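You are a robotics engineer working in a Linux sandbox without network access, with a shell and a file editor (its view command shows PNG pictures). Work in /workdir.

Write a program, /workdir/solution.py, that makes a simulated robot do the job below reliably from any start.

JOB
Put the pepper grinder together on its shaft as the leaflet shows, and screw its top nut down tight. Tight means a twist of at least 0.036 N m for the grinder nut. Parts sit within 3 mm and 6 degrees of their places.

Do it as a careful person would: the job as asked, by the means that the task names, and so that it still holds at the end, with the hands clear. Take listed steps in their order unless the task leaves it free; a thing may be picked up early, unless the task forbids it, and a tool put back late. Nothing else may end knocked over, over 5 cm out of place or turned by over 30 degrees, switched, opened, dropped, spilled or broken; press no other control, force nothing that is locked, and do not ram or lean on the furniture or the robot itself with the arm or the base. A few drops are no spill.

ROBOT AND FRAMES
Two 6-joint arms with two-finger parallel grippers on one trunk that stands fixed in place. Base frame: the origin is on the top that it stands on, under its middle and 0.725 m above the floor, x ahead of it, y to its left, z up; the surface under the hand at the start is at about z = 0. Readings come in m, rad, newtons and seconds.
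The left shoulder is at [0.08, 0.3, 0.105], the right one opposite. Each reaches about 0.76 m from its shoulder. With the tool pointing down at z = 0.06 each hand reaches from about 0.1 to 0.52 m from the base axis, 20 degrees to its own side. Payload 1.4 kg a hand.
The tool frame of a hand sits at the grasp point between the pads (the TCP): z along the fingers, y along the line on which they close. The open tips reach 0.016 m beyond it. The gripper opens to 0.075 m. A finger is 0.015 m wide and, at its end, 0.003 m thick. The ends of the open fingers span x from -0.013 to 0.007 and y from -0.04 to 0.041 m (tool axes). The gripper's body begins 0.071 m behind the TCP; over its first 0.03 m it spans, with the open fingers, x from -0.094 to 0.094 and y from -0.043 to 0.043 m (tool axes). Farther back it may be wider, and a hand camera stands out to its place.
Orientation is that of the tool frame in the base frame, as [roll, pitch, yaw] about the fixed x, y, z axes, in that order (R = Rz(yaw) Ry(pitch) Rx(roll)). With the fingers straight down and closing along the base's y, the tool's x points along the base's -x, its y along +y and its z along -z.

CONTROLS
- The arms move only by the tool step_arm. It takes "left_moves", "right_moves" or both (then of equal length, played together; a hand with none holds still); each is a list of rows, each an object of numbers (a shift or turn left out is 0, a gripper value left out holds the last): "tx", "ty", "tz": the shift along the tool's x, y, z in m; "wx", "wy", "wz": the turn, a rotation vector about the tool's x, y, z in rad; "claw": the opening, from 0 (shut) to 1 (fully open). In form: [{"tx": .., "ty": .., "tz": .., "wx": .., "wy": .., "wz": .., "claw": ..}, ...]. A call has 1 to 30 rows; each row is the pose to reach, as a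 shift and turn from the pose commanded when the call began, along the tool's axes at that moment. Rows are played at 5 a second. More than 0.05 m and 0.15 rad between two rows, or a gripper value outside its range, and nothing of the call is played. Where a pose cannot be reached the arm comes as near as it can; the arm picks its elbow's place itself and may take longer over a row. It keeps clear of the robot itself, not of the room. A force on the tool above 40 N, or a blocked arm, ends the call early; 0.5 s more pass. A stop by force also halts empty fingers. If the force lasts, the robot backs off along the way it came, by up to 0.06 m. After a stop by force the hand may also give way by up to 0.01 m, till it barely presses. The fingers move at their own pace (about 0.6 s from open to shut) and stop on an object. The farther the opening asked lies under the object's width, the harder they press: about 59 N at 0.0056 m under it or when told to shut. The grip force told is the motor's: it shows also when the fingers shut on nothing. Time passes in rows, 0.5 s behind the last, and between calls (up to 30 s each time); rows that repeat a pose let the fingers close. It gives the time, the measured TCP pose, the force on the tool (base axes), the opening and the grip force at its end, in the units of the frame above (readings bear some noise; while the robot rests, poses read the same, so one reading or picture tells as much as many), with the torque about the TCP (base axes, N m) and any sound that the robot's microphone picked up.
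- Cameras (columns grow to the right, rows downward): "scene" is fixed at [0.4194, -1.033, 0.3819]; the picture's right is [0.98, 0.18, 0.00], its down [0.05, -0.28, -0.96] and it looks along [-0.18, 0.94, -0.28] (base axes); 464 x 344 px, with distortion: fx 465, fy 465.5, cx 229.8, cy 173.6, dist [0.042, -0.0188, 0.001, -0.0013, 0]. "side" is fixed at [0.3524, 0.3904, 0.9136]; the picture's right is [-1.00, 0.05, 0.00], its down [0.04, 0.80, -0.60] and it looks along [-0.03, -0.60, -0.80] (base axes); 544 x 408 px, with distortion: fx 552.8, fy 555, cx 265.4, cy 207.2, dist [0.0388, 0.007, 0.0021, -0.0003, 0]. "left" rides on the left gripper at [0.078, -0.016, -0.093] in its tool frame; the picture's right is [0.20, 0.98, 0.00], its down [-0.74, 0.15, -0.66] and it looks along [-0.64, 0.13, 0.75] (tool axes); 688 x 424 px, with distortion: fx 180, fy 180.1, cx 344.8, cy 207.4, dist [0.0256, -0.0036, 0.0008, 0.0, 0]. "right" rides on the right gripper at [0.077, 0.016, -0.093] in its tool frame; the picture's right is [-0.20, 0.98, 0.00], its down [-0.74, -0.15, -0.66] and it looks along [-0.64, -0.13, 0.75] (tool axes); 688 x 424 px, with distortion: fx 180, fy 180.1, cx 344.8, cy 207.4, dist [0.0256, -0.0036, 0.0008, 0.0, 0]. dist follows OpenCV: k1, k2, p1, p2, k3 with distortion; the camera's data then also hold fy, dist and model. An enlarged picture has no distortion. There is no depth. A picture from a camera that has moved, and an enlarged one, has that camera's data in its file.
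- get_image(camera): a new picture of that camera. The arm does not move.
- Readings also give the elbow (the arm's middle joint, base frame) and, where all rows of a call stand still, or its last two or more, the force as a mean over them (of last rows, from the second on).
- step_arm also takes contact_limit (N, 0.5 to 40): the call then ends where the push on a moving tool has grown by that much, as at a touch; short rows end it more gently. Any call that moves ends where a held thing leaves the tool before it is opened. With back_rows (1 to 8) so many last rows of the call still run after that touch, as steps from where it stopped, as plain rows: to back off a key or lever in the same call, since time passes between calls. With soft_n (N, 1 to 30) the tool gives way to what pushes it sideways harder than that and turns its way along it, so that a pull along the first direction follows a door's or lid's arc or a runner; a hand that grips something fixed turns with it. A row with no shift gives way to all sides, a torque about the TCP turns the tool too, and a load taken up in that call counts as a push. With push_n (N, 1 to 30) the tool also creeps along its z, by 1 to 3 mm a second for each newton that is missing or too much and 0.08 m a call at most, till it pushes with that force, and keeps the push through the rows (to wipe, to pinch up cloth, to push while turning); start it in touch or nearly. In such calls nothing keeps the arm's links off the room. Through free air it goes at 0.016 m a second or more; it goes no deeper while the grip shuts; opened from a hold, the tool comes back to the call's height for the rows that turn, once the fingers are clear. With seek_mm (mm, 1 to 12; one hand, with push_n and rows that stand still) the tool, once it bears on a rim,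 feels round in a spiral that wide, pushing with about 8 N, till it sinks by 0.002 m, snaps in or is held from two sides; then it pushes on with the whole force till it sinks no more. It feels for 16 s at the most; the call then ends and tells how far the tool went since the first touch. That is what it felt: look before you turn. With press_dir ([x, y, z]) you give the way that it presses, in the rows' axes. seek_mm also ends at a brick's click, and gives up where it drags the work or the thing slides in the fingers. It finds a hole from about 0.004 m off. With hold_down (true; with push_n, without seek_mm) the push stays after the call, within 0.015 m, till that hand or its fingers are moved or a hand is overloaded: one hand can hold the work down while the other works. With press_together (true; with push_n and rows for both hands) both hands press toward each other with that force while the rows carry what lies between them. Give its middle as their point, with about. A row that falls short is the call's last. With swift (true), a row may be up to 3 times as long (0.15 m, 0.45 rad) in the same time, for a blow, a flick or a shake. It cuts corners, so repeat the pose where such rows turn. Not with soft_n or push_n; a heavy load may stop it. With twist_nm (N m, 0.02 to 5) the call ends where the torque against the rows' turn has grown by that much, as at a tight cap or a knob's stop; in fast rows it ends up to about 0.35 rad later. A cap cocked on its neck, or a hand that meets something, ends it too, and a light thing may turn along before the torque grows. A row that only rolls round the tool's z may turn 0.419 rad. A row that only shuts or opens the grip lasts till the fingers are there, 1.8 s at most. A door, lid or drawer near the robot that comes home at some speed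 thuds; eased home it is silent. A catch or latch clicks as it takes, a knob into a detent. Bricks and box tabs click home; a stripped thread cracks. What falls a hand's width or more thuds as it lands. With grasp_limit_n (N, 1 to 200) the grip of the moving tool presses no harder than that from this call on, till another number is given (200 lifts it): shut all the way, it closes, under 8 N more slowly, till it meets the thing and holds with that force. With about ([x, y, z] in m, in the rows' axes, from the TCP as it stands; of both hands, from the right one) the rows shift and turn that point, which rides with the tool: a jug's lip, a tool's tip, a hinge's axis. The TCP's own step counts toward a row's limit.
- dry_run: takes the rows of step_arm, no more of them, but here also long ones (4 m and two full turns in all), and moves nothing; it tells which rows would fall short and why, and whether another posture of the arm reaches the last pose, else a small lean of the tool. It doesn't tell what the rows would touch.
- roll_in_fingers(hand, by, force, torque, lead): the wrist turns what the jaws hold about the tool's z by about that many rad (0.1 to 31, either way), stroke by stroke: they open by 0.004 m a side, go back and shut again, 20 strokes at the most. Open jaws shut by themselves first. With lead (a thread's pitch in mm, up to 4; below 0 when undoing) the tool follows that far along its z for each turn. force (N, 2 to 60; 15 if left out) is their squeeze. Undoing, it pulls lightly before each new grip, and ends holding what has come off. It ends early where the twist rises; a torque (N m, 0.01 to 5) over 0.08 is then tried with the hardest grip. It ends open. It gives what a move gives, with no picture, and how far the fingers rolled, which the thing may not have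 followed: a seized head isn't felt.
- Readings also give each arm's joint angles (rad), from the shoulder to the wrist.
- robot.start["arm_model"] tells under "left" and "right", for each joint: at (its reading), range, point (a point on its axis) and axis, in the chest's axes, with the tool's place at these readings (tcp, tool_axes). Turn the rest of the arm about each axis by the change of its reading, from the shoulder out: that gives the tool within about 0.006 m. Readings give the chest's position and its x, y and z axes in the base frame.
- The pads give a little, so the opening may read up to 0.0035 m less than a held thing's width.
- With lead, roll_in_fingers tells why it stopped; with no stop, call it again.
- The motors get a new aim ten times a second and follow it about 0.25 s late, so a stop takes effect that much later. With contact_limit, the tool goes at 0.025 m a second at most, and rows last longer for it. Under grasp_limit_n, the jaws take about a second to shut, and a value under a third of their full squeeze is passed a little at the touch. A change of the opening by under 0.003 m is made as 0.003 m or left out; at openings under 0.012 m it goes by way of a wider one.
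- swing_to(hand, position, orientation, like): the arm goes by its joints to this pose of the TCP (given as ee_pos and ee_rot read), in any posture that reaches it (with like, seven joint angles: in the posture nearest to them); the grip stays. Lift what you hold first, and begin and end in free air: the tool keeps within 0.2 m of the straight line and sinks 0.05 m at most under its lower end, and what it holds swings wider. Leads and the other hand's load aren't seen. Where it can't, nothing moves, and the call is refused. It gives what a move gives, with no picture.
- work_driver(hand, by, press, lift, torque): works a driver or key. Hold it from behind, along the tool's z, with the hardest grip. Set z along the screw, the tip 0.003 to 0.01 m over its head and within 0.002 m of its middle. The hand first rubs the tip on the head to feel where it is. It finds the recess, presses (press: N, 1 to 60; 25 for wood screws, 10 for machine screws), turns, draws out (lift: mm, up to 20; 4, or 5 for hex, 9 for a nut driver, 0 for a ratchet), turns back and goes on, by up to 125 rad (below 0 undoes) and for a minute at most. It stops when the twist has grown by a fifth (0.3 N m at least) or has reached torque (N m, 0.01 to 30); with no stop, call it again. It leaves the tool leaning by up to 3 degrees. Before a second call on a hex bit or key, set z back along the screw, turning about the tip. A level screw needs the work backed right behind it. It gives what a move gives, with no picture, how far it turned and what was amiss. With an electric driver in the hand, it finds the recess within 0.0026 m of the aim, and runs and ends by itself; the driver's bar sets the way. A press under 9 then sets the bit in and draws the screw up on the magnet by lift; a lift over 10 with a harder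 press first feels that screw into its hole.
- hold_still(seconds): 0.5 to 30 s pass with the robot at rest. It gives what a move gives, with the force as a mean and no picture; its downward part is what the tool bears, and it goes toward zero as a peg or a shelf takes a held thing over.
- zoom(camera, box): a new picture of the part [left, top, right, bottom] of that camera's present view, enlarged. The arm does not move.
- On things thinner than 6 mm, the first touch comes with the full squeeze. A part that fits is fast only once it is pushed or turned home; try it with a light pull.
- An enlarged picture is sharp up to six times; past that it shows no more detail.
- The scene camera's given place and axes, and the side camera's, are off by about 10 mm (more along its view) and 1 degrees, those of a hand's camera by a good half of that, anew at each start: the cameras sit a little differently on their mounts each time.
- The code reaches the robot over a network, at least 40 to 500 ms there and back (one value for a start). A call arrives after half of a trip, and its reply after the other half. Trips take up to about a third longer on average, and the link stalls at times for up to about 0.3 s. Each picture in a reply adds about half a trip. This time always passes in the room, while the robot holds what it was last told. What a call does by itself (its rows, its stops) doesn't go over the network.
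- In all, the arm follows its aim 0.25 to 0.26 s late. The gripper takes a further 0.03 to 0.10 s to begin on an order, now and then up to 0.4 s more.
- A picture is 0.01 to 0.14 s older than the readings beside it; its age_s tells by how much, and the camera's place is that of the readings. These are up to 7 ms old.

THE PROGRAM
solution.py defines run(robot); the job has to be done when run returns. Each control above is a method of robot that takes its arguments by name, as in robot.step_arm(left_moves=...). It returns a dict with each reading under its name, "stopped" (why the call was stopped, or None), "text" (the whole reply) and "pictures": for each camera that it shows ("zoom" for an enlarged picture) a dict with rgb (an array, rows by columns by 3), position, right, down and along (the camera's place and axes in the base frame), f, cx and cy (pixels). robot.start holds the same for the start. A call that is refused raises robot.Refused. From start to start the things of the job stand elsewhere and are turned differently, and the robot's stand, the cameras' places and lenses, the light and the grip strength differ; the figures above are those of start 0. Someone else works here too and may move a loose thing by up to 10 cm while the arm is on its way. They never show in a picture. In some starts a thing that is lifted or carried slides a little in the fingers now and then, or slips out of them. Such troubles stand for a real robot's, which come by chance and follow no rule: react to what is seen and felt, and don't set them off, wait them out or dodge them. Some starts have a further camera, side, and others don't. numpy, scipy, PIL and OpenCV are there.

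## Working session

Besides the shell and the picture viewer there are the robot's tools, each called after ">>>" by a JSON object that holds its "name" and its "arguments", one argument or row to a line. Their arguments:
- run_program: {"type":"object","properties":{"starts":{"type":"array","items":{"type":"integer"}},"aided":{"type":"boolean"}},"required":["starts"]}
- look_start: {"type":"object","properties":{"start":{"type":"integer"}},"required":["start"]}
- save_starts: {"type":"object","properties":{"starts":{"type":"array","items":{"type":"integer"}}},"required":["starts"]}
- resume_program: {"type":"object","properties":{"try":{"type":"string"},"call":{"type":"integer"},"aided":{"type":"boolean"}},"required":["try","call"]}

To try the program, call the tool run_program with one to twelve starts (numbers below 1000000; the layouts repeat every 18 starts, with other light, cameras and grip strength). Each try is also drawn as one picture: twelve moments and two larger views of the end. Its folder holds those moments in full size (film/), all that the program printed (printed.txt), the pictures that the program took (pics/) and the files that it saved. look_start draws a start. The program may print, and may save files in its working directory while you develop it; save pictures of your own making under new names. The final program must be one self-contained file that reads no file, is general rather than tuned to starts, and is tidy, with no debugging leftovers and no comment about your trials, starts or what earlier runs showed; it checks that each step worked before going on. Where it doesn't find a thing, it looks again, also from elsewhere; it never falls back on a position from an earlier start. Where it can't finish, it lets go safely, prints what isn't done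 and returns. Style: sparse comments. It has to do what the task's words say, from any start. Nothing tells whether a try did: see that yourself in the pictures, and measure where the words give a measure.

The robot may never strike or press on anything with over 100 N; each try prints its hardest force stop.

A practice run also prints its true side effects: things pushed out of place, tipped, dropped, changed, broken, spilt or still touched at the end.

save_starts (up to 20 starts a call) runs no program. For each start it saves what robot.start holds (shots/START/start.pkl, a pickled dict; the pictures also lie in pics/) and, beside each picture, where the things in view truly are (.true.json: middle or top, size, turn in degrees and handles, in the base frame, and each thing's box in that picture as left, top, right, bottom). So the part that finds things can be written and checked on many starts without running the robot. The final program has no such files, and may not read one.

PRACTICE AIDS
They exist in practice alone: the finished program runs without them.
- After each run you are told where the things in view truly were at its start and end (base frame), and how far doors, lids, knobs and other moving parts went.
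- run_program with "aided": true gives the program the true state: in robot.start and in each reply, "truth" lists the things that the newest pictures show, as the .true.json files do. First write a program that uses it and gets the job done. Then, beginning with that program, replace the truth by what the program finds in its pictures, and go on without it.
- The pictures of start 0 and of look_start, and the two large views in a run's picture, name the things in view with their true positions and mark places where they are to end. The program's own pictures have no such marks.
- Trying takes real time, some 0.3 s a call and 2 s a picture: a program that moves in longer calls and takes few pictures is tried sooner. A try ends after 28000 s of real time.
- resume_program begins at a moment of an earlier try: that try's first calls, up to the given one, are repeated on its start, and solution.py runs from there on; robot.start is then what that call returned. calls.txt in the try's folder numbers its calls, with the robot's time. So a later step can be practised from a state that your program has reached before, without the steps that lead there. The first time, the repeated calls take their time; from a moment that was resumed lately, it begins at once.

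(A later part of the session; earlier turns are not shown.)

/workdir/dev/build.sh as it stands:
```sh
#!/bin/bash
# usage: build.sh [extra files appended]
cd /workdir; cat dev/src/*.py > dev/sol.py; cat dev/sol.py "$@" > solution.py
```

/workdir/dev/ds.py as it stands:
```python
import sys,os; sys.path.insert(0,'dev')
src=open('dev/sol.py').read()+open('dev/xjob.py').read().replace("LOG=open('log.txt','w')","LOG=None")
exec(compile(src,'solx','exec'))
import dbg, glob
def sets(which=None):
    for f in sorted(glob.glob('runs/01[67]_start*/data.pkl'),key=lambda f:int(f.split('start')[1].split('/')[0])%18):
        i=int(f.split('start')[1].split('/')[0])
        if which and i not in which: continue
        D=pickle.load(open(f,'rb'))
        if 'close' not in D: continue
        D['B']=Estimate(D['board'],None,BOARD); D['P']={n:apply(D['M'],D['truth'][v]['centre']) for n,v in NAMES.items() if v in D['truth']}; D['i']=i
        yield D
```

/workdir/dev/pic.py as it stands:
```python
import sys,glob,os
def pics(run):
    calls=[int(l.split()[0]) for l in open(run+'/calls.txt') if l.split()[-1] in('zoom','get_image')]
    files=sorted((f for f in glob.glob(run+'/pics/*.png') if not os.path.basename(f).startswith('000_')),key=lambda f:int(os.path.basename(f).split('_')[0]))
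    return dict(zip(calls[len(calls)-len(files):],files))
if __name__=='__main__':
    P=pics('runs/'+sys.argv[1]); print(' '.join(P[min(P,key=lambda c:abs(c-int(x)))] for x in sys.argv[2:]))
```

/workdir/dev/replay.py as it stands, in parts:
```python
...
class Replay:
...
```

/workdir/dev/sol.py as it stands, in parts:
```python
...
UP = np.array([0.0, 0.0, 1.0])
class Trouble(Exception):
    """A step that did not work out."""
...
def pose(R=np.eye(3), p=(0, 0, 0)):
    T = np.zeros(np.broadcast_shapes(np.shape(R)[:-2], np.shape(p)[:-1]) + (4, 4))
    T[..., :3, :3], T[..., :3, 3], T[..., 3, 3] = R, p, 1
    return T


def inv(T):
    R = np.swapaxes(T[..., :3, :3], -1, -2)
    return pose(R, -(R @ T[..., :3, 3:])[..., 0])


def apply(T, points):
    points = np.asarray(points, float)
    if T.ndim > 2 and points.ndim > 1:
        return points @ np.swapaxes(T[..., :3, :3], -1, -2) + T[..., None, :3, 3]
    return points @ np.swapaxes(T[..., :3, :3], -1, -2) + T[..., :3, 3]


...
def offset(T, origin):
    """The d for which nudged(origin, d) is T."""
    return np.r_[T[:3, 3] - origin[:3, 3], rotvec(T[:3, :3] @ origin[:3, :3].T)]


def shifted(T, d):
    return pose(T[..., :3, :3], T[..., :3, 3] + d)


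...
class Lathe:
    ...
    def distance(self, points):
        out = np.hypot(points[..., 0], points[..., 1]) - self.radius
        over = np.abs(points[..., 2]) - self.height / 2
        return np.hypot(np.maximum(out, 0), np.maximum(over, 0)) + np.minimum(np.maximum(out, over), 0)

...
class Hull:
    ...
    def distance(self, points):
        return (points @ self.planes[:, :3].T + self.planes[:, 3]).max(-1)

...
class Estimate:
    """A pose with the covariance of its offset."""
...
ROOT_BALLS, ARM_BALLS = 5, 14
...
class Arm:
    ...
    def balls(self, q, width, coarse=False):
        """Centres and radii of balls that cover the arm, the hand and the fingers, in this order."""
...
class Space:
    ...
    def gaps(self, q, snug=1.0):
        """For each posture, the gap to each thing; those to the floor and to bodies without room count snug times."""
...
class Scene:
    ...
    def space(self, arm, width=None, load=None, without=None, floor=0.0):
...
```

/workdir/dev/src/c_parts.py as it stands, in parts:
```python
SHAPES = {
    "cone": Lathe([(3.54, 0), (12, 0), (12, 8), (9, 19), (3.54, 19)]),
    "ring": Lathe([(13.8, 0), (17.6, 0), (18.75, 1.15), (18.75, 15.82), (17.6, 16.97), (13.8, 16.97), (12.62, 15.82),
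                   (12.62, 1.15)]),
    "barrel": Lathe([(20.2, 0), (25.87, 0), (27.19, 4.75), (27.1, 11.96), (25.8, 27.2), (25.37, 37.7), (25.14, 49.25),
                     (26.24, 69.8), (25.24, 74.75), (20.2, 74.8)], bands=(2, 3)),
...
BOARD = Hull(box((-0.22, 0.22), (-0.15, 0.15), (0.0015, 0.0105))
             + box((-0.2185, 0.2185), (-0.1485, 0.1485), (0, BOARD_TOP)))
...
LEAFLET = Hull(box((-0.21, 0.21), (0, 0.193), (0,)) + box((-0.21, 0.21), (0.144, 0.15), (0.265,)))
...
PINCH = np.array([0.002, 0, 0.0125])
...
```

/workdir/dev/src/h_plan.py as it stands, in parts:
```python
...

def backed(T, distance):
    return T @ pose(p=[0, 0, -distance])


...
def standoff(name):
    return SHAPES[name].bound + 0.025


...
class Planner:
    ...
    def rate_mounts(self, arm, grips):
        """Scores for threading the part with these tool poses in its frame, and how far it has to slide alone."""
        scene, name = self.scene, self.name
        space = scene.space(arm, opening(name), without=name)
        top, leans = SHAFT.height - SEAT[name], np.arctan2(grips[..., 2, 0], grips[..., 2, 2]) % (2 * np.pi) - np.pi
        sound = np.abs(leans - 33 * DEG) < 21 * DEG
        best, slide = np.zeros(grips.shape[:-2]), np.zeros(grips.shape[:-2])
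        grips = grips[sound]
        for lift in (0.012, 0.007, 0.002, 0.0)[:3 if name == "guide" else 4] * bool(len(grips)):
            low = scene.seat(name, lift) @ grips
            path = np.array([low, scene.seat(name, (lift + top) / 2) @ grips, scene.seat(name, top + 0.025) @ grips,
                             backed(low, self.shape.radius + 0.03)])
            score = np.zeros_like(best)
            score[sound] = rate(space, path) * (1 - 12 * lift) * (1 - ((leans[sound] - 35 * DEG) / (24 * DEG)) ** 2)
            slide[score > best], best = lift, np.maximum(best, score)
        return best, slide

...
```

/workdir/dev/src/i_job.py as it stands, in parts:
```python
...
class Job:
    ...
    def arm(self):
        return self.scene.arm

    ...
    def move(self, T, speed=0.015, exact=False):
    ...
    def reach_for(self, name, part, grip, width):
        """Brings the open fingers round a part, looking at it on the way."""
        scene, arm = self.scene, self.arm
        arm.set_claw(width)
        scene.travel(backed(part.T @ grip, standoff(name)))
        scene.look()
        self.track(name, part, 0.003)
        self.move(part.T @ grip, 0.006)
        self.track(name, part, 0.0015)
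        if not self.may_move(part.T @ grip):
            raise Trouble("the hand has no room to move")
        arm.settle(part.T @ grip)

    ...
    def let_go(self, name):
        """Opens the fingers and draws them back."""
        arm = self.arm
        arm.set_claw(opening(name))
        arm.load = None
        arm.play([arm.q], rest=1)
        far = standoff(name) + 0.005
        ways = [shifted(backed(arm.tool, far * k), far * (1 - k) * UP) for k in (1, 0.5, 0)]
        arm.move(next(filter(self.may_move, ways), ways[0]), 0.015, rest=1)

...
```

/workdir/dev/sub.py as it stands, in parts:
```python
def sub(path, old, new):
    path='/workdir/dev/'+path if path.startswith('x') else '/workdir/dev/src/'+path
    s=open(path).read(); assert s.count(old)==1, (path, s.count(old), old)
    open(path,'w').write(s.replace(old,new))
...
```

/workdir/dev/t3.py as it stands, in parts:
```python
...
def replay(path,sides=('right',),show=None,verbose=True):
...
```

View /tmp/m.png

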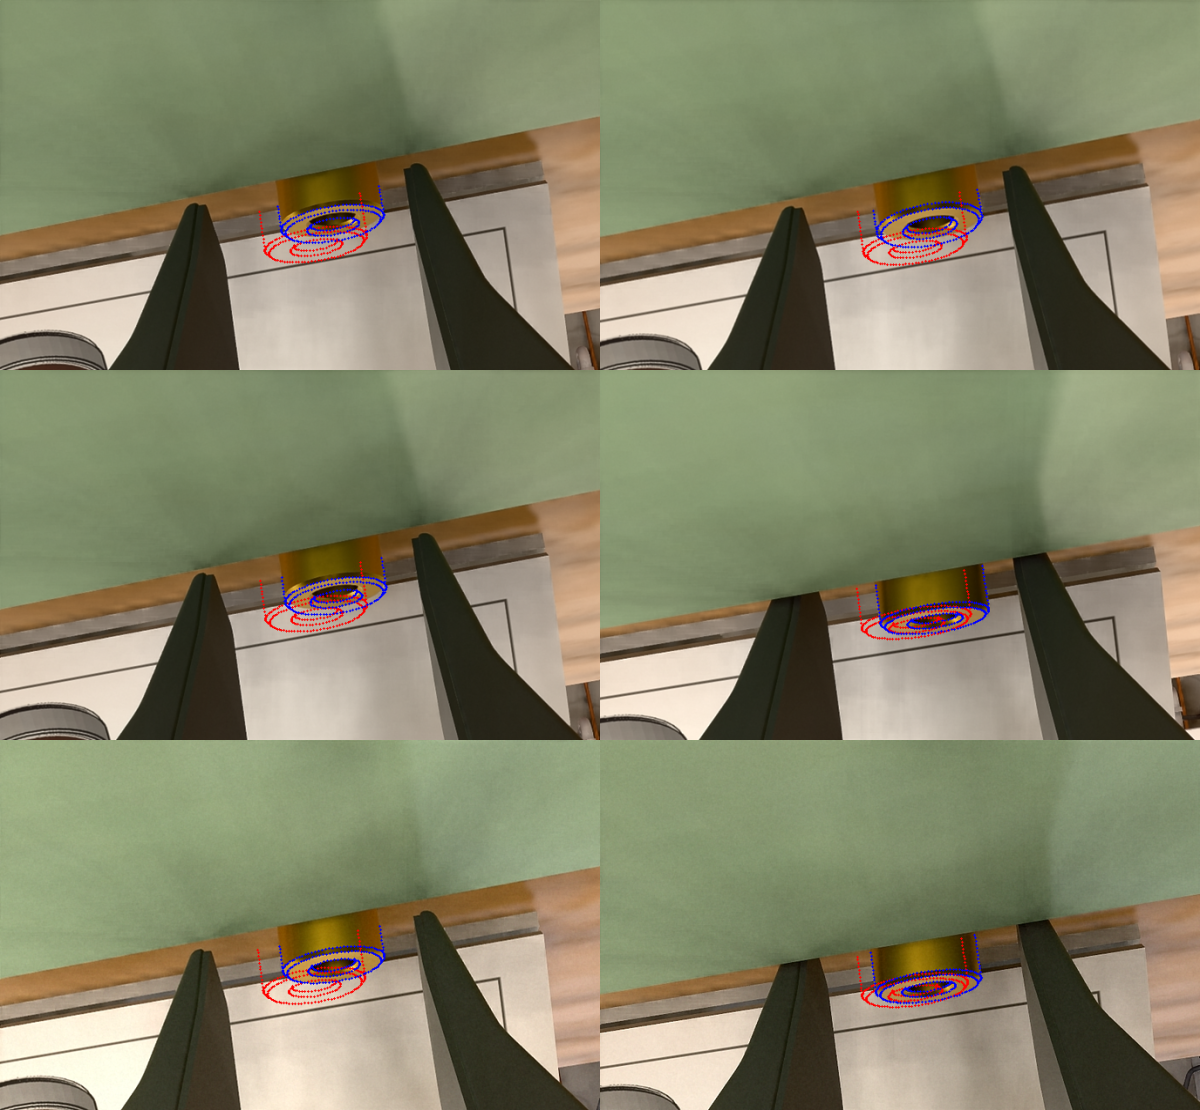

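```bash
cd /workdir && cat > /tmp/a4.py <<'E'
exec(open('/workdir/dev/replay.py').read())
for run,calls in (('028_start96',(275,300,324,348)),('028_start114',(311,325))):
    R=Replay(run)
    for e in R.events:
        if e['kind']=='track' and e['call'] in calls:
            job=R.job(e['call']); s=job.scene; arm=s.arm; part=Estimate(e['T'],None,SHAPES[e['name']])
            c,r=arm.balls(arm.q,arm.width)
            g=BOARD.distance(apply(inv(s.board.T),c))-r; gl=LEAFLET.distance(apply(inv(s.leaflet.T),c))-r
            T=inv(s.board.T)@arm.tool
            print(run,e['call'],'lean %.0f'%np.degrees(np.arccos(-T[2,2])),'y',np.round(T[:3,1],2),'pinch-part',np.round((apply(arm.tool,PINCH)-part.at)*1e3,1),'part in board',np.round(apply(inv(s.board.T),part.at)*1e3,1),'cam gap %.1f'%(g[ARM_BALLS]*1e3),'min gap',g.argmin(),'%.1f'%(g.min()*1e3),'leaflet',gl.argmin(),'%.1f'%(gl.min()*1e3),'q',np.round(arm.q,2))
            print('   gaps',np.round(s.space(arm,without='collar').gaps(arm.q)[0]*1e3))
            print('   tips',np.round(apply(T,[(x,sd*arm.width/2,.016) for sd in (-1,1) for x in (.0065,-.005)])[:,1:]*1e3,1).tolist())
E
python /tmp/a4.py; sed -n 88,120p runs/028_start96/log.txt | cut -c1-330 | grep -v "==" | head -24; ls runs/028_start96 | head -80 | tr '\n' ' '
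```

```text
028_start96 275 lean 37 y [-1.    0.01  0.01] pinch-part [-0.4 -8.1  7.2] part in board [-175.3  159.3    7.9] cam gap 23.3 min gap 47 -0.9 leaflet 93 35.0 q [ 1.13  0.74  1.26  0.49 -0.27 -0.36]
   gaps [ 10. 111. 248.  31.  -1. 115.  70. 140. 168. 210. 154. 149. 132. 135. 145. 156.]
   tips [[149.5, 9.5], [158.7, 16.4], [149.9, 9.8], [159.1, 16.7]]
028_start96 300 lean 37 y [-1.    0.02  0.01] pinch-part [-0.2 -8.   7.4] part in board [-175.4  159.5    7.8] cam gap 23.3 min gap 47 -0.6 leaflet 93 34.7 q [ 1.13  0.74  1.26  0.49 -0.27 -0.36]
   gaps [ 10. 111. 248.  31.  -1. 115.  70. 139. 168. 210. 155. 149. 132. 135. 146. 156.]
   tips [[149.8, 9.6], [159.0, 16.5], [150.2, 9.8], [159.4, 16.7]]
028_start96 324 lean 37 y [-1.    0.01  0.01] pinch-part [-1.6 -8.8  7.8] part in board [-175.5  159.     8. ] cam gap 24.3 min gap 47 -1.1 leaflet 93 36.2 q [ 1.13  0.74  1.26  0.5  -0.27 -0.37]
   gaps [ 11. 111. 247.  32.  -1. 115.  70. 141. 169. 210. 155. 149. 132. 136. 146. 156.]
   tips [[148.6, 10.1], [157.8, 17.0], [148.8, 10.5], [158.0, 17.3]]
028_start96 348 lean 38 y [-1.   -0.   -0.01] pinch-part [-0.1  0.1  1.6] part in board [-175.4  159.2    7.8] cam gap 13.9 min gap 102 1.9 leaflet 93 25.3 q [ 1.13  0.75  1.27  0.44 -0.27 -0.37]
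   gaps [  4. 111. 257.  21.   2. 112.  74. 134. 167. 213. 156. 151. 136. 139. 145. 160.]
   tips [[158.0, 4.0], [167.0, 11.2], [158.0, 3.8], [167.0, 11.0]]
028_start114 311 lean 37 y [-1.    0.01  0.01] pinch-part [-1.1 -7.5  8.1] part in board [-175.3  159.2    8. ] cam gap 24.9 min gap 47 0.2 leaflet 45 41.9 q [ 1.13  0.74  1.25  0.5  -0.27 -0.37]
   gaps [ 11. 111. 247.  38.   0. 114.  79. 139. 170. 210. 156. 149. 133. 136. 147. 157.]
   tips [[150.1, 10.4], [159.3, 17.3], [150.4, 10.7], [159.6, 17.6]]
028_start114 325 lean 38 y [-1.  0. -0.] pinch-part [-0.9 -1.3  2.7] part in board [-175.3  159.2    7.9] cam gap 17.4 min gap 102 1.8 leaflet 45 34.0 q [ 1.14  0.76  1.25  0.47 -0.27 -0.37]
   gaps [  6. 111. 253.  30.   2. 112.  81. 134. 169. 213. 157. 151. 136. 139. 146. 160.]
   tips [[156.4, 5.2], [165.5, 12.2], [156.4, 5.1], [165.5, 12.1]]
 267   measure guide above 0.5 beside 0.7 aslant 0.3 [0.78, 0.78] | truth [0.45, 0.07, 0.1] y-88.0 t0 foot [0.45, 0.07, 0.08] y0.0 t0
 269   grip right lean 38
 274   track collar 0.72 moved [-1.1 -0.3 -0. ] err [-0.3 -0.7 -0.1]
 276 !! trouble <run_path>.Trouble: the collar is not where it was width 29.3 shares [0.72, 0.27] None | truth [0.275, 0.22, 0.008] y-141.0 t0
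       clock: 346.6 | right_ee_pos: [0.2714, 0.2164, 0.0368] | right_ee_rot: [-3.121, 0.695, -1.55] | right_force: [-1.9, -10.1, 18.6] | right_wrist_torque: [-0.27, -0.16, -0.13] | right_width: 0.0293 | right_finger_force: 0.0 | right_joint angles: [1.129, 0.742, 0.0, 1.26, 0.492, 1.302, -0.363] | right_elbow: [0.145, -0.1211, 0
 293   found collar [273.75 215.91   7.95] tilt 0 err [ 0.1  -0.55 -0.05] | truth [0.275, 0.22, 0.008] y-141.0 t0 share 0.67
 293   grip right lean 38
 299   track collar 0.73 moved [-0.5  0.  -0.2] err [-0.4 -0.5 -0.2]
 301 !! trouble <run_path>.Trouble: the collar is not where it was width 29.3 shares [0.73, 0.34] None | truth [0.275, 0.22, 0.008] y-141.0 t0
       clock: 376.8 | right_ee_pos: [0.2714, 0.2167, 0.0371] | right_ee_rot: [-3.117, 0.695, -1.55] | right_force: [-3.0, -14.5, 17.4] | right_wrist_torque: [-0.21, -0.24, -0.19] | right_width: 0.0293 | right_finger_force: 0.0 | right_joint angles: [1.131, 0.742, 0.0, 1.26, 0.49, 1.304, -0.361] | right_elbow: [0.1439, -0.1208, 0
 317   found collar [272.54 215.74   7.95] tilt 0 err [-1.11 -0.73 -0.05] | truth [0.275, 0.22, 0.008] y-141.0 t0 share 0.76
 317   grip right lean 38
 323   track collar 0.73 moved [ 0.6 -0.3  0. ] err [-0.5 -1.  -0. ]
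 325 !! trouble <run_path>.Trouble: the collar is not where it was width 29.3 shares [0.73, 0.29] None | truth [0.275, 0.22, 0.008] y-141.0 t0
       clock: 405.4 | right_ee_pos: [0.271, 0.2152, 0.0373] | right_ee_rot: [-3.124, 0.693, -1.548] | right_force: [-5.0, -13.4, 16.2] | right_wrist_torque: [-0.18, -0.18, -0.17] | right_width: 0.0293 | right_finger_force: 0.1 | right_joint angles: [1.127, 0.74, 0.0, 1.262, 0.496, 1.295, -0.367] | right_elbow: [0.145, -0.1207, 0
 342   found collar [273.3  216.49   7.95] tilt 0 err [-0.35  0.02 -0.05] | truth [0.275, 0.22, 0.008] y-141.0 t0 share 0.72
 342   grip right lean 38
 347   track collar 0.72 moved [-0.1 -0.8 -0.1] err [-0.4 -0.8 -0.2]
 349   track collar 0.74 moved [-2.6  1.  -0.5] err [-3.   0.3 -0.6]
 354   closed 14.8 34 N
 356    load 0.74/1 d[-0.2  0.4 -0.1] 0.4deg
 356   mount score 0.79 lean 37 slide 0
calls.txt data.pkl ev_0069.pkl ev_0071.pkl ev_0079.pkl ev_0084.pkl ev_0092.pkl ev_0100.pkl ev_0122.pkl ev_0124.pkl ev_0136.pkl ev_0140.pkl ev_0148.pkl ev_0152.pkl ev_0155.pkl ev_0162.pkl ev_0171.pkl ev_0173.pkl ev_0185.pkl ev_0193.pkl ev_0201.pkl ev_0206.pkl ev_0215.pkl ev_0223.pkl ev_0225.pkl ev_0236.pkl ev_0243.pkl ev_0247.pkl ev_0253.pkl ev_0257.pkl ev_0264.pkl ev_0273.pkl ev_0275.pkl ev_0298.pkl ev_0300.pkl ev_0322.pkl ev_0324.pkl ev_0346.pkl ev_0348.pkl ev_0360.pkl ev_0368.pkl ev_0376.pkl ev_0384.pkl ev_0393.pkl ev_0403.pkl ev_0405.pkl ev_0416.pkl ev_0422.pkl ev_0427.pkl ev_0431.pkl ev_0438.pkl ev_0446.pkl ev_0448.pkl ev_0460.pkl ev_0466.pkl ev_0479.pkl ev_0486.pkl ev_0488.pkl ev_0650.pkl film film.png log.txt o_0000_stack_38.jpg o_0000_stack_40.jpg o_0080_cone_26.jpg o_0080_cone_27.jpg o_0080_cone_29.jpg o_0080_cone_30.jpg o_0080_cone_36.jpg o_0080_cone_37.jpg o_0080_cone_42.jpg o_0085_cone_30.jpg o_0085_cone_36.jpg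 o_0093_cone_27.jpg o_0093_cone_29.jpg o_0276_collar_26.jpg o_0301_collar_33.jpg o_0325_collar_28.jpg pics printed.txt 
```

```bash
cd /workdir && cat > /tmp/e2.py <<'E'
exec(open('/workdir/dev/sub.py').read())
sub('h_plan.py','''def backed(T, distance):
    return T @ pose(p=[0, 0, -distance])
''','''def backed(T, distance, steep=0.5):
    """Tool poses drawn back, between along the fingers (0) and straight up (1)."""
    return shifted(T, distance * (steep * UP - (1 - steep) * T[..., :3, 2]))
''')
sub('h_plan.py','backed(low, self.shape.radius + 0.03)]','backed(low, self.shape.radius + 0.03, 0)]')
sub('i_job.py','''        far = standoff(name) + 0.005
        ways = [shifted(backed(arm.tool, far * k), far * (1 - k) * UP) for k in (1, 0.5, 0)]
''','''        steeps = (0, 0.5, 1) if name in self.scene.stack else (0.5, 0, 1)
        ways = [backed(arm.tool, standoff(name) + 0.005, steep) for steep in steeps]
''')
sub('i_job.py','''        self.move(part.T @ grip, 0.006)
''','''        self.move(part.T @ grip, 0.006)
        if np.linalg.norm(offset(arm.tool, part.T @ grip)[:3]) > 0.006:
            raise Trouble("the hand has met something")
''')
E
python /tmp/e2.py; grep -n "backed(" dev/src/*.py; bash dev/build.sh dev/xjob.py dev/xrun.py; python dev/lint.py; cat dev/t20.py | head -50
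```

```text
dev/src/h_plan.py:15:def backed(T, distance, steep=0.5):
dev/src/h_plan.py:67:            path = [backed(tools, d) for d in (0, 0.005, 0.01, back / 2, back)] + [shifted(tools, 0.04 * UP)]
dev/src/h_plan.py:86:                             backed(low, self.shape.radius + 0.03, 0)])
dev/src/i_job.py:100:        scene.travel(backed(part.T @ grip, standoff(name)))
dev/src/i_job.py:132:        ways = [backed(arm.tool, standoff(name) + 0.005, steep) for steep in steeps]
undefined []
unused []
unread attrs []
unknown attrs ['Refused', 'as_matrix', 'as_rotvec', 'choice', 'default_rng', 'dijkstra', 'equations', 'from_euler', 'from_matrix', 'from_rotvec', 'get_image', 'neighbors', 'simplices', 'start', 'step_arm', 'uniform']
lines 2051 long []
from ds import *
REC={}
for f in ('dev/rec_collar.pkl','dev/rec_ring.pkl'):
    for i,n,T,s in pickle.load(open(f,'rb')): REC[i,n]=T
class R: pass
def scene_of(D):
    r=R(); r.start=pickle.load(open(f"shots/{D['i']}/start.pkl",'rb')); sc=Scene(r)
    sc.board=D['B']; sc.leaflet=Estimate(D['leaflet'],None,SHEET)
    for a in sc.arms: a.calibrated=True
    sc.foot=Estimate(pose(p=[*D['P']['foot'][:2],.08]),None,SHAPES['foot'])
    for n in ORDER:
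        p=Estimate(REC[D['i'],n],None,SHAPES[n])
        if n in ALIKE_ENDS and p.axis[2]<0: p.T=p.T@pose(about(0,np.pi))
        rest=rest_of(sc.board,p); p.T=pose(level_frame(p.axis),p.at) if rest is None else rest
        sc.loose[n]=p
    return sc
def parked(sc,arm):
    keep=sc.arm; sc.arm=arm; arm.q=sc.parking()[0]; sc.arm=keep
def lean_of(g): return (np.arctan2(g[2,0],g[2,2])%(2*np.pi)-np.pi)/DEG
if __name__=='__main__':
  for D in sets([int(x) for x in sys.argv[1:]]):
    sc=scene_of(D); t0=time.time(); line='%2d(%2d) foot %s '%(D['i']%18,D['i'],sc.foot.at[:2])
    for n in ORDER:
        line+='| '+n
        for k in range(4):
            pl=Planner(sc,n); s,arm,g=pl.choose_grasp(sc.arms[:1])
            if s<=.15:
                for a in sc.arms: parked(sc,a)
                s2,arm2,g2=pl.choose_grasp(sc.arms); line+=' (r%.2f)'%s; s,arm,g=s2,arm2,g2
            line+=' %s%.2f/%.0f'%(arm.side[0],s,lean_of(g))
            if s<=0: line+=' FAIL'; del sc.loose[n]; break
            sc.arm=arm; arm.load=Estimate(inv(g),None,SHAPES[n]); del sc.loose[n]
            m,g2,slide=pl.choose_mount(arm)
            if m>.03: line+=' m%.2f s%.0f'%(m,slide*1e3); arm.load=None; break
            P=pl.choose_rest(arm); arm.load=None
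            if P is None: line+=' NOREST'; break
            ax=UP if P[2,2]>.7 else unit(P[:3,2]*[1,1,0]); T=pose(level_frame(ax),[*P[:2,3],BOARD_TOP+depth_of(SHAPES[n],ax)])
            line+=' put(%.0f>%.0f)'%(angle(P[:3,2],UP)/DEG,angle(T[:3,2],UP)/DEG); sc.loose[n]=Estimate(T,None,SHAPES[n])
        sc.stack[n]=inv(sc.foot.T)@sc.seat(n); line+=' '
    H=np.arange(-180,180,5)*DEG
    for L in (15,22,30,38,45):
        g=holds('nut',H,L*DEG); line+=' L%d:%d'%(L,5*(rate(sc.space(sc.arm,.028,without='nut'),np.array([sc.seat('nut',l)@g for l in (0,.007)]))>.4).sum())
    print(line.replace('r1.08/38 m0.98 s0','.').replace('r1.09/38 m0.99 s0','.'),'%.0fs'%(time.time()-t0),flush=True)
```

```bash
cd /workdir; timeout 560 python dev/t20.py 2>&1 | cut -c1-420
```

```text
 0( 0) foot [ 0.32 -0.16] | cone r0.78/45 m0.71 s12 | ring r0.83/45 m0.76 s7 | barrel . | guide r1.06/38 m0.97 s2 | collar . | head . | nut .  L15:110 L22:130 L30:135 L38:140 L45:140 3s
 1(19) foot [ 0.33 -0.09] | cone r0.78/45 m0.71 s12 | ring r0.83/45 m0.76 s7 | barrel . | guide r1.06/38 m0.97 s2 | collar . | head . | nut .  L15:100 L22:130 L30:140 L38:140 L45:140 3s
 2( 2) foot [ 0.29 -0.12] | cone r0.78/45 m0.71 s12 | ring r0.83/45 m0.76 s7 | barrel . | guide r1.06/38 m0.97 s2 | collar . | head . | nut r0.79/45 m0.83 s0  L15:110 L22:130 L30:140 L38:140 L45:140 3s
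 3(21) foot [ 0.34 -0.09] | cone r0.78/45 m0.71 s12 | ring r0.83/45 m0.76 s7 | barrel r0.38/120 put(90>90) r0.62/67 put(8>0) . | guide r1.06/38 m0.97 s2 | collar . | head . | nut r1.03/38 m0.99 s0  L15:95 L22:125 L30:135 L38:140 L45:140 14s
 4( 4) foot [ 0.37 -0.13] | cone r0.78/45 m0.71 s12 | ring r0.83/45 m0.76 s7 | barrel . | guide r1.06/38 m0.97 s2 | collar . | head . | nut r0.91/45 m0.83 s0  L15:85 L22:125 L30:135 L38:140 L45:140 3s
 5(23) foot [ 0.36 -0.2 ] | cone r0.78/45 m0.71 s12 | ring r0.83/45 m0.76 s7 | barrel . | guide r1.06/38 m0.97 s2 | collar . | head . | nut .  L15:105 L22:130 L30:140 L38:140 L45:140 3s
 6( 6) foot [0.45 0.06] | cone r0.72/45 m0.65 s7 | ring (r0.00) l0.60/45 m0.76 s7 | barrel r0.91/45 m0.83 s0 | guide r0.89/45 m0.81 s2 | collar r0.88/38 m0.95 s0 | head (r0.00) l1.09/38 m0.99 s0 | nut r1.04/38 m0.95 s0  L15:0 L22:0 L30:0 L38:80 L45:105 2s
 8( 8) foot [ 0.29 -0.13] | cone r0.78/45 m0.71 s12 | ring r0.83/45 m0.76 s7 | barrel . | guide r1.06/38 m0.97 s2 | collar r0.21/-52 put(15>0) . | head . | nut r0.65/45 m0.83 s0  L15:110 L22:130 L30:135 L38:135 L45:135 7s
 9(27) foot [ 0.41 -0.24] | cone r0.78/45 m0.71 s12 | ring r0.83/45 m0.76 s7 | barrel . | guide r1.06/38 m0.97 s2 | collar r0.21/-52 put(15>0) . | head r0.93/30 m0.96 s0 | nut r0.34/75 put(23>0) .  L15:85 L22:125 L30:135 L38:140 L45:140 10s
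10(10) foot [ 0.4  -0.23] | cone r0.78/45 m0.71 s12 | ring r0.81/45 m0.74 s7 | barrel . | guide r1.06/38 m0.97 s2 | collar . | head . | nut .  L15:95 L22:125 L30:135 L38:140 L45:140 3s
11(29) foot [ 0.32 -0.06] | cone r0.78/45 m0.71 s12 | ring r0.83/45 m0.76 s7 | barrel . | guide r1.06/38 m0.97 s2 | collar . | head r0.91/45 m0.83 s0 | nut .  L15:90 L22:120 L30:130 L38:140 L45:140 3s
12(12) foot [ 0.37 -0.13] | cone r0.77/45 m0.71 s12 | ring r0.83/45 m0.76 s7 | barrel . | guide r1.06/38 m0.97 s2 | collar . | head r0.70/22 m0.64 s0 | nut .  L15:90 L22:120 L30:135 L38:140 L45:140 3s
13(49) foot [0.45 0.07] | cone r0.62/45 m0.56 s7 | ring r0.63/45 m0.57 s7 | barrel (r0.00) l1.09/38 m0.99 s0 | guide r0.88/45 m0.81 s2 | collar r0.93/38 m0.84 s0 | head (r0.00) l1.09/38 m0.99 s0 | nut r0.33/-142 put(105>90) r0.52/60 put(8>0) r0.92/38 m0.84 s0  L15:0 L22:0 L30:0 L38:75 L45:100 10s
13(31) foot [0.44 0.07] | cone r0.60/45 m0.64 s7 | ring r0.63/45 m0.70 s7 | barrel (r0.00) l1.09/38 m0.99 s0 | guide r0.88/45 m0.81 s2 | collar r1.07/38 m0.97 s0 | head (r0.00) l1.09/38 m0.99 s0 | nut r0.33/-142 put(105>90) r0.53/60 put(8>0) r1.06/38 m0.97 s0  L15:0 L22:0 L30:0 L38:80 L45:105 10s
14(14) foot [0.35 0.08] | cone r0.78/45 m0.71 s12 | ring r0.83/45 m0.76 s7 | barrel . | guide r1.06/38 m0.97 s2 | collar r0.29/120 put(90>90) r0.49/60 put(8>0) . | head . | nut r0.33/-142 put(112>90) r0.53/60 put(8>0) .  L15:0 L22:0 L30:100 L38:120 L45:130 17s
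15(33) foot [ 0.37 -0.19] | cone r0.78/45 m0.71 s12 | ring r0.21/52 m0.47 s0 | barrel . | guide r1.06/38 m0.97 s2 | collar . | head . | nut .  L15:105 L22:125 L30:135 L38:140 L45:145 3s
16(16) foot [ 0.44 -0.2 ] | cone r0.78/45 m0.71 s12 | ring r0.83/45 m0.76 s7 | barrel r0.62/67 put(8>0) . | guide r1.06/38 m0.97 s2 | collar . | head . | nut .  L15:45 L22:105 L30:125 L38:135 L45:135 6s
17(35) foot [0.35 0.07] | cone r0.78/45 m0.71 s12 | ring r0.40/45 m0.76 s7 | barrel . | guide r1.06/38 m0.97 s2 | collar . | head (r0.00) l1.09/38 m0.99 s0 | nut .  L15:0 L22:30 L30:100 L38:120 L45:130 2s
```

>>> {"name": "run_program", "arguments": {
  "starts": [211,212,204,201,206,207,210,202],
  "aided": true
}}

```text
start 211: the program ran to its end; ended at 1220 s after 811 calls; force stops 0; side effects: none; picture: runs/029_start211/film.png
truly, at the start (base frame, m): grinding cone middle [0.278, -0.021, 0.022], turned 29.0 degrees; grinding ring middle [0.551, 0.035, 0.021], turned -104.0 degrees; grinder barrel middle [0.407, 0.148, 0.05], turned -142.0 degrees; shaft guide middle [0.537, -0.102, 0.015], turned -146.0 degrees; drive collar middle [0.338, 0.07, 0.02], turned 36.0 degrees; grinder head middle [0.633, 0.189, 0.028], turned -112.0 degrees; grinder nut middle [0.411, -0.118, 0.009], turned -132.0 degrees; grinder leaflet middle [0.487, 0.346, 0.133], turned -1.0 degrees; grinder foot middle [0.45, 0.07, 0.08], turned 0.0 degrees; grinder board middle [0.45, 0.06, 0.006], turned 0.0 degrees
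truly, at the end (base frame, m): grinding cone middle [0.455, 0.071, 0.036], turned -37.0 degrees; grinding ring middle [0.455, 0.072, 0.035], turned -67.0 degrees; grinder barrel middle [0.454, 0.072, 0.063], turned 164.0 degrees; shaft guide middle [0.455, 0.072, 0.1], turned -165.0 degrees; drive collar middle [0.455, 0.072, 0.116], turned -28.0 degrees; grinder head middle [0.455, 0.071, 0.123], turned 169.0 degrees; grinder nut middle [0.455, 0.071, 0.147], turned 120.0 degrees; grinder leaflet middle [0.487, 0.346, 0.133], turned -1.0 degrees; grinder foot middle [0.455, 0.071, 0.08], turned -21.0 degrees; grinder board middle [0.45, 0.06, 0.006], turned 0.0 degrees
Setback: the guide was not found
Setback: the guide is not where it was
The grinder is put together and its nut is tight.

start 212: the program ran to its end; ended at 1115 s after 780 calls; force stops 0; side effects: none; picture: runs/029_start212/film.png
truly, at the start (base frame, m): grinding cone middle [0.219, -0.019, 0.022], turned 98.0 degrees; grinding ring middle [0.425, 0.183, 0.021], turned -5.0 degrees; grinder barrel middle [0.177, 0.155, 0.05], turned -76.0 degrees; shaft guide middle [0.363, -0.031, 0.02], turned 50.0 degrees; drive collar middle [0.244, 0.226, 0.008], turned 0.0 degrees; grinder head middle [0.268, 0.059, 0.028], turned -17.0 degrees; grinder nut middle [0.598, -0.056, 0.009], turned -101.0 degrees; grinder leaflet middle [0.354, 0.343, 0.133], turned -2.0 degrees; grinder foot middle [0.35, 0.07, 0.08], turned 0.0 degrees; grinder board middle [0.35, 0.06, 0.006], turned 0.0 degrees
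truly, at the end (base frame, m): grinding cone middle [0.35, 0.077, 0.036], turned 73.0 degrees; grinding ring middle [0.35, 0.077, 0.035], turned 29.0 degrees; grinder barrel middle [0.351, 0.076, 0.063], turned -63.0 degrees; shaft guide middle [0.349, 0.076, 0.1], turned 57.0 degrees; drive collar middle [0.349, 0.076, 0.116], turned -99.0 degrees; grinder head middle [0.35, 0.076, 0.123], turned 22.0 degrees; grinder nut middle [0.35, 0.076, 0.147], turned 85.0 degrees; grinder leaflet middle [0.354, 0.343, 0.133], turned -2.0 degrees; grinder foot middle [0.35, 0.076, 0.08], turned -6.0 degrees; grinder board middle [0.35, 0.06, 0.006], turned 0.0 degrees
Setback: the nut is not where it was
The grinder is put together and its nut is tight.

start 204: the program ran to its end; ended at 862 s after 627 calls; force stops 0; side effects: none; picture: runs/029_start204/film.png
truly, at the start (base frame, m): grinding cone middle [0.378, -0.051, 0.022], turned 26.0 degrees; grinding ring middle [0.651, 0.079, 0.021], turned 167.0 degrees; grinder barrel middle [0.341, 0.114, 0.05], turned -85.0 degrees; shaft guide middle [0.501, -0.084, 0.02], turned -88.0 degrees; drive collar middle [0.275, 0.22, 0.008], turned -141.0 degrees; grinder head middle [0.507, 0.158, 0.028], turned 67.0 degrees; grinder nut middle [0.416, -0.104, 0.009], turned -99.0 degrees; grinder leaflet middle [0.449, 0.349, 0.133], turned -1.0 degrees; grinder foot middle [0.45, 0.07, 0.08], turned 0.0 degrees; grinder board middle [0.45, 0.06, 0.006], turned 0.0 degrees
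truly, at the end (base frame, m): grinding cone middle [0.457, 0.068, 0.036], turned 45.0 degrees; grinding ring middle [0.457, 0.067, 0.035], turned 92.0 degrees; grinder barrel middle [0.457, 0.067, 0.063], turned -130.0 degrees; shaft guide middle [0.457, 0.068, 0.1], turned -103.0 degrees; drive collar middle [0.457, 0.069, 0.116], turned 164.0 degrees; grinder head middle [0.457, 0.068, 0.123], turned 16.0 degrees; grinder nut middle [0.457, 0.069, 0.147], turned -36.0 degrees; grinder leaflet middle [0.449, 0.349, 0.133], turned -1.0 degrees; grinder foot middle [0.457, 0.069, 0.08], turned -15.0 degrees; grinder board middle [0.45, 0.06, 0.006], turned 0.0 degrees
The grinder is put together and its nut is tight.

start 201: the program ran to its end; ended at 1012 s after 612 calls; force stops 0; side effects: none; picture: runs/029_start201/film.png
truly, at the start (base frame, m): grinding cone middle [0.268, -0.189, 0.022], turned 29.0 degrees; grinding ring middle [0.544, -0.166, 0.021], turned 96.0 degrees; grinder barrel middle [0.248, 0.207, 0.025], turned 20.0 degrees; shaft guide middle [0.338, -0.256, 0.02], turned -156.0 degrees; drive collar middle [0.287, 0.058, 0.02], turned -133.0 degrees; grinder head middle [0.376, 0.025, 0.028], turned 76.0 degrees; grinder nut middle [0.1, -0.04, 0.021], turned 90.0 degrees; grinder foot middle [0.332, -0.092, 0.08], turned -45.0 degrees; grinder board middle [0.325, -0.099, 0.006], turned -45.0 degrees; grinder leaflet middle [0.558, 0.081, 0.133], turned -46.0 degrees; utility room door lever middle [0.416, 0.62, 0.296], turned to -0.0 degrees (shut 0.0, open 40.0)
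truly, at the end (base frame, m): grinding cone middle [0.337, -0.082, 0.036], turned 39.0 degrees; grinding ring middle [0.338, -0.083, 0.035], turned 126.0 degrees; grinder barrel middle [0.338, -0.082, 0.063], turned -137.0 degrees; shaft guide middle [0.337, -0.081, 0.1], turned -123.0 degrees; drive collar middle [0.337, -0.082, 0.116], turned 75.0 degrees; grinder head middle [0.337, -0.081, 0.123], turned -62.0 degrees; grinder nut middle [0.337, -0.081, 0.147], turned -27.0 degrees; grinder leaflet middle [0.558, 0.081, 0.133], turned -46.0 degrees; utility room door lever middle [0.416, 0.62, 0.296], turned to -0.0 degrees (shut 0.0, open 40.0); grinder foot middle [0.337, -0.081, 0.08], turned -78.0 degrees; grinder board middle [0.325, -0.099, 0.006], turned -45.0 degrees
truly, parts that move: utility room door lever turns from 0 (shut) to 40 (open) degrees: -0 at the start, -0 to -0 on the way, -0 at the end; brown mailer front wall turns from 90 (shut) to 0 (open) degrees: -0 at the start, -0 to -0 on the way, -0 at the end; brown mailer right front ear turns from 90 (shut) to 0 (open) degrees: -0 at the start, -0 to -0 on the way, -0 at the end; brown mailer left front ear turns from 90 (shut) to 0 (open) degrees: -0 at the start, -0 to -0 on the way, -0 at the end
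The grinder is put together and its nut is tight.

start 206: the program ran to its end; ended at 1196 s after 629 calls; force stops 0; side effects: none; picture: runs/029_start206/film.png
truly, at the start (base frame, m): grinding cone middle [0.161, -0.145, 0.022], turned -63.0 degrees; grinding ring middle [0.344, -0.228, 0.021], turned 166.0 degrees; grinder barrel middle [0.229, -0.014, 0.05], turned 17.0 degrees; shaft guide middle [0.217, -0.197, 0.02], turned 57.0 degrees; drive collar middle [0.379, 0.02, 0.008], turned -47.0 degrees; grinder head middle [0.497, -0.179, 0.028], turned -1.0 degrees; grinder nut middle [0.278, -0.349, 0.009], turned 21.0 degrees; grinder foot middle [0.297, -0.127, 0.08], turned -45.0 degrees; grinder board middle [0.29, -0.134, 0.006], turned -45.0 degrees; grinder leaflet middle [0.492, 0.068, 0.133], turned -47.0 degrees
truly, at the end (base frame, m): grinding cone middle [0.298, -0.119, 0.036], turned -65.0 degrees; grinder barrel middle [0.299, -0.12, 0.063], turned -75.0 degrees; shaft guide middle [0.299, -0.119, 0.1], turned 84.0 degrees; drive collar middle [0.299, -0.118, 0.116], turned -84.0 degrees; grinder head middle [0.299, -0.119, 0.123], turned 51.0 degrees; grinder nut middle [0.299, -0.119, 0.147], turned 19.0 degrees; grinder leaflet middle [0.492, 0.068, 0.133], turned -47.0 degrees; grinder foot middle [0.299, -0.119, 0.08], turned -63.0 degrees; grinder board middle [0.29, -0.134, 0.006], turned -45.0 degrees
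truly, parts that move: utility room door lever turns from 0 (shut) to 40 (open) degrees: -0 at the start, -0 to -0 on the way, -0 at the end
The grinder is put together and its nut is tight.

start 207: the program ran to its end; ended at 959 s after 609 calls; force stops 0; side effects: none; picture: runs/029_start207/film.png
truly, at the start (base frame, m): grinding cone middle [0.359, -0.432, 0.01], turned -29.0 degrees; grinding ring middle [0.506, -0.304, 0.021], turned 121.0 degrees; grinder barrel middle [0.314, -0.107, 0.05], turned 83.0 degrees; shaft guide middle [0.508, -0.42, 0.02], turned 13.0 degrees; drive collar middle [0.405, -0.008, 0.008], turned 136.0 degrees; grinder head middle [0.477, -0.19, 0.028], turned -57.0 degrees; grinder nut middle [0.385, -0.51, 0.009], turned 133.0 degrees; utility room door lever middle [0.487, 0.479, 0.296], turned to -0.0 degrees (shut 0.0, open 40.0); grinder leaflet middle [0.597, -0.039, 0.133], turned -45.0 degrees; grinder board middle [0.396, -0.24, 0.006], turned -45.0 degrees; grinder foot middle [0.403, -0.233, 0.08], turned -45.0 degrees
truly, at the end (base frame, m): grinding cone middle [0.405, -0.232, 0.036], turned -68.0 degrees; grinding ring middle [0.406, -0.231, 0.035], turned 127.0 degrees; grinder barrel middle [0.405, -0.231, 0.063], turned 99.0 degrees; shaft guide middle [0.404, -0.231, 0.1], turned 53.0 degrees; drive collar middle [0.404, -0.231, 0.116], turned -110.0 degrees; grinder head middle [0.404, -0.231, 0.123], turned -68.0 degrees; grinder nut middle [0.405, -0.232, 0.147], turned 19.0 degrees; utility room door lever middle [0.487, 0.479, 0.296], turned to -0.0 degrees (shut 0.0, open 40.0); grinder leaflet middle [0.597, -0.039, 0.133], turned -45.0 degrees
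truly, parts that move: utility room door lever turns from 0 (shut) to 40 (open) degrees: -0 at the start, -0 to -0 on the way, -0 at the end
The grinder is put together and its nut is tight.

start 210: the program ran to its end; ended at 924 s after 582 calls; force stops 0; side effects: none; picture: runs/029_start210/film.png
truly, at the start (base frame, m): grinding cone middle [0.472, -0.352, 0.015], turned -46.0 degrees; grinding ring middle [0.509, -0.249, 0.021], turned -157.0 degrees; grinder barrel middle [0.306, 0.076, 0.05], turned -116.0 degrees; shaft guide middle [0.298, -0.221, 0.02], turned -68.0 degrees; drive collar middle [0.406, -0.204, 0.02], turned -85.0 degrees; grinder head middle [0.437, -0.081, 0.028], turned -168.0 degrees; grinder nut middle [0.232, -0.198, 0.021], turned -46.0 degrees; grinder foot middle [0.368, -0.127, 0.08], turned -45.0 degrees; grinder board middle [0.361, -0.134, 0.006], turned -45.0 degrees; grinder leaflet middle [0.587, 0.033, 0.133], turned -42.0 degrees
truly, at the end (base frame, m): grinding cone middle [0.369, -0.119, 0.036], turned -11.0 degrees; grinding ring middle [0.369, -0.119, 0.035], turned 168.0 degrees; grinder barrel middle [0.369, -0.118, 0.063], turned 120.0 degrees; shaft guide middle [0.369, -0.118, 0.1], turned -32.0 degrees; drive collar middle [0.369, -0.118, 0.116], turned 167.0 degrees; grinder head middle [0.37, -0.118, 0.123], turned -159.0 degrees; grinder nut middle [0.369, -0.119, 0.147], turned 22.0 degrees; grinder leaflet middle [0.587, 0.033, 0.133], turned -42.0 degrees; grinder foot middle [0.369, -0.119, 0.08], turned -64.0 degrees; grinder board middle [0.361, -0.134, 0.006], turned -45.0 degrees
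truly, parts that move: utility room door lever turns from 0 (shut) to 40 (open) degrees: -0 at the start, -0 to -0 on the way, -0 at the end
The grinder is put together and its nut is tight.

start 202: the program ran to its end; ended at 873 s after 613 calls; force stops 0; side effects: none; picture: runs/029_start202/film.png
truly, at the start (base frame, m): grinding cone middle [0.409, -0.371, 0.022], turned -13.0 degrees; grinding ring middle [0.505, -0.165, 0.021], turned -121.0 degrees; grinder barrel middle [0.221, -0.025, 0.05], turned -172.0 degrees; shaft guide middle [0.361, -0.302, 0.02], turned -5.0 degrees; drive collar middle [0.429, -0.059, 0.02], turned -79.0 degrees; grinder head middle [0.33, -0.049, 0.028], turned 18.0 degrees; grinder nut middle [0.336, -0.175, 0.021], turned -136.0 degrees; grinder foot middle [0.368, -0.127, 0.08], turned -45.0 degrees; grinder board middle [0.361, -0.134, 0.006], turned -45.0 degrees; grinder leaflet middle [0.565, 0.048, 0.133], turned -46.0 degrees; utility room door lever middle [0.451, 0.585, 0.296], turned to -0.0 degrees (shut 0.0, open 40.0)
truly, at the end (base frame, m): grinding cone middle [0.374, -0.12, 0.036], turned 40.0 degrees; grinding ring middle [0.374, -0.119, 0.035], turned -171.0 degrees; grinder barrel middle [0.374, -0.119, 0.063], turned 84.0 degrees; shaft guide middle [0.374, -0.12, 0.1], turned 52.0 degrees; drive collar middle [0.373, -0.121, 0.116], turned -44.0 degrees; grinder head middle [0.374, -0.12, 0.123], turned 57.0 degrees; grinder nut middle [0.374, -0.12, 0.147], turned -144.0 degrees; grinder leaflet middle [0.565, 0.048, 0.133], turned -46.0 degrees; utility room door lever middle [0.451, 0.585, 0.296], turned to -0.0 degrees (shut 0.0, open 40.0); grinder foot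 middle [0.374, -0.12, 0.08], turned -50.0 degrees; grinder board middle [0.361, -0.134, 0.006], turned -45.0 degrees
truly, parts that move: utility room door lever turns from 0 (shut) to 40 (open) degrees: -0 at the start, -0 to -0 on the way, -0 at the end
The grinder is put together and its nut is tight.
```

```bash
cd /workdir && rm -rf dev/bak/src_029 && cp -r dev/src dev/bak/src_029; grep -n -B6 "!! trouble" runs/029_start211/log.txt | cut -c1-240; echo ------; grep -n "guide" runs/029_start211/log.txt | grep -v "==" | cut -c1-200; echo -----; grep -n -B8 -A6 "!! trouble" runs/029_start212/log.txt | cut -c1-240
```

```text
1-   4   look 0.67/144 [-24.84  14.39  -1.41   2.15  -1.    -1.66]
2-   6   look 0.72/188 [-0.34 -4.55  0.91 -0.92 -0.24 -0.21]
3-   8   look 0.65/156 [ 0.56  3.55 -1.16  0.02  0.57  0.12]
4-  14 == step cone right  missing ['foot', 'guide', 'head', 'barrel', 'ring', 'cone', 'collar', 'nut'] clock 23 real 32 cpu 7
5-  21   found foot [443.78  67.55  80.  ] tilt 0 err [ 0.03 -0.51 -0.  ] | truth [0.45, 0.07, 0.08] y0.0 t0 share 0.70
6-  21 == step cone right  missing ['guide', 'head', 'barrel', 'ring', 'cone', 'collar', 'nut'] clock 35 real 46 cpu 8
7:  32 !! trouble <run_path>.Trouble: the guide was not found width 75.0 shares [] None | truth [0.278, -0.021, 0.022] y29.0 t0
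--
93- 309   rest (array([263.68, 145.89,  22.18]), array([0.13, 0.03, 0.99]))
94- 314    load 0.59/27 d[-0.2 -0.   0.3] 0.1deg
95- 322 == step guide left  missing ['guide'] clock 442 real 685 cpu 87
96- 336   found guide [262.61 142.12  19.95] tilt 0 err [-0.07  0.23 -0.05] | truth [0.269, 0.144, 0.02] y-83.0 t0 share 0.77
97- 336 == step guide left  missing [] clock 465 real 712 cpu 94
98- 336   grip left lean 38
99: 342 !! trouble <run_path>.Trouble: the guide is not where it was width 62.5 shares [0.0] None | truth [0.36, 0.105, 0.02] y-83.0 t0
------
7:  32 !! trouble <run_path>.Trouble: the guide was not found width 75.0 shares [] None | truth [0.278, -0.021, 0.022] y29.0 t0
84: 294   found guide [ 531.73 -104.28   14.31] tilt 25 err [ 0.8  -0.43 -0.69] | truth [0.537, -0.102, 0.015] y-146.0 t25 share 0.69
87: 300   track guide 0.71 moved [-0.4  0.7  0.7] err [0.4 0.3 0. ]
88: 302   track guide 0.60 moved [ 1.4  1.8 -0. ] err [1.7 2.1 0. ]
96: 336   found guide [262.61 142.12  19.95] tilt 0 err [-0.07  0.23 -0.05] | truth [0.269, 0.144, 0.02] y-83.0 t0 share 0.77
99: 342 !! trouble <run_path>.Trouble: the guide is not where it was width 62.5 shares [0.0] None | truth [0.36, 0.105, 0.02] y-83.0 t0
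103: 356   found guide [353.16 102.86  19.95] tilt 0 err [-0.56 -0.12 -0.05] | truth [0.36, 0.105, 0.02] y-83.0 t0 share 0.78
106: 362   track guide 0.72 moved [-0.3  0.8 -0.6] err [-0.8  0.7 -0.7]
107: 364   track guide 0.74 moved [0.1 1.3 0. ] err [-0.7  2.  -0.7]
120: 409   measure guide above 0.1 beside 0.1 aslant 0.0 [0.74, 0.74] | truth [0.451, 0.07, 0.1] y-148.0 t0 foot [0.45, 0.07, 0.08] y0.0 t0
-----
130- 428   watch [ 0.1 -0.2 18.4] true [ 0.  1. 18.] tilt [-0.2  0. ] 0 load 0.79/1 d[-0. -0.  0.] 0.3deg foot 0.74/394 0.70/358 d[-0.1 -0. ] cam[ 0.  -0.   0.4]
131- 429   probe off [ 0.1 -0.2 -1. ] [-0.1  0.1 -0.1] lift 10.3 F [1.5, 0.7, -0.1]
132- 435 == step head right  missing [] clock 548 real 875 cpu 108
133- 438    foot 0.77/323 0.61/181 d[-0.2 -0.2] cam[ 0.3 -0.2  1.2]
134- 438   measure head above -0.2 beside 1.0 aslant 1.2 [0.72, 0.05, 0.12, 0.12] | truth [0.35, 0.071, 0.124] y28.0 t0 foot [0.35, 0.07, 0.08] y0.0 t0
135- 438 == step nut right  missing [] clock 548 real 878 cpu 109
136- 438   grip right lean -142
137- 442   look 0.76/179 [-3.33  0.77 -0.7   0.01  0.09  0.19]
138: 443 !! trouble <run_path>.Trouble: the nut is not where it was width 32.8 shares [0.0] None | truth [0.598, -0.056, 0.009] y-101.0 t180
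139-       clock: 556.0 | right_ee_pos: [0.2054, -0.0326, 0.0605] | right_ee_rot: [3.084, 0.623, -2.698] | right_force: [-0.9, 1.0, 0.6] | right_wrist_torque: [-0.03, 0.06, 0.01] | right_width: 0.0328 | right_finger_force: 0.1 | right_joint
140- 443 == step nut right  missing ['nut'] clock 556 real 887 cpu 112
141- 447 == step nut right  missing ['nut'] clock 561 real 890 cpu 112
142- 461   nothing for nut [344.9  246.76   8.2 ] truth at [598.38 -52.68   9.  ]
143- 467   nothing for nut [149.91 256.1    8.2 ] truth at [598.38 -52.68   9.  ]
144- 470   nothing for nut [395.89 243.67   8.2 ] truth at [598.38 -52.68   9.  ]
```

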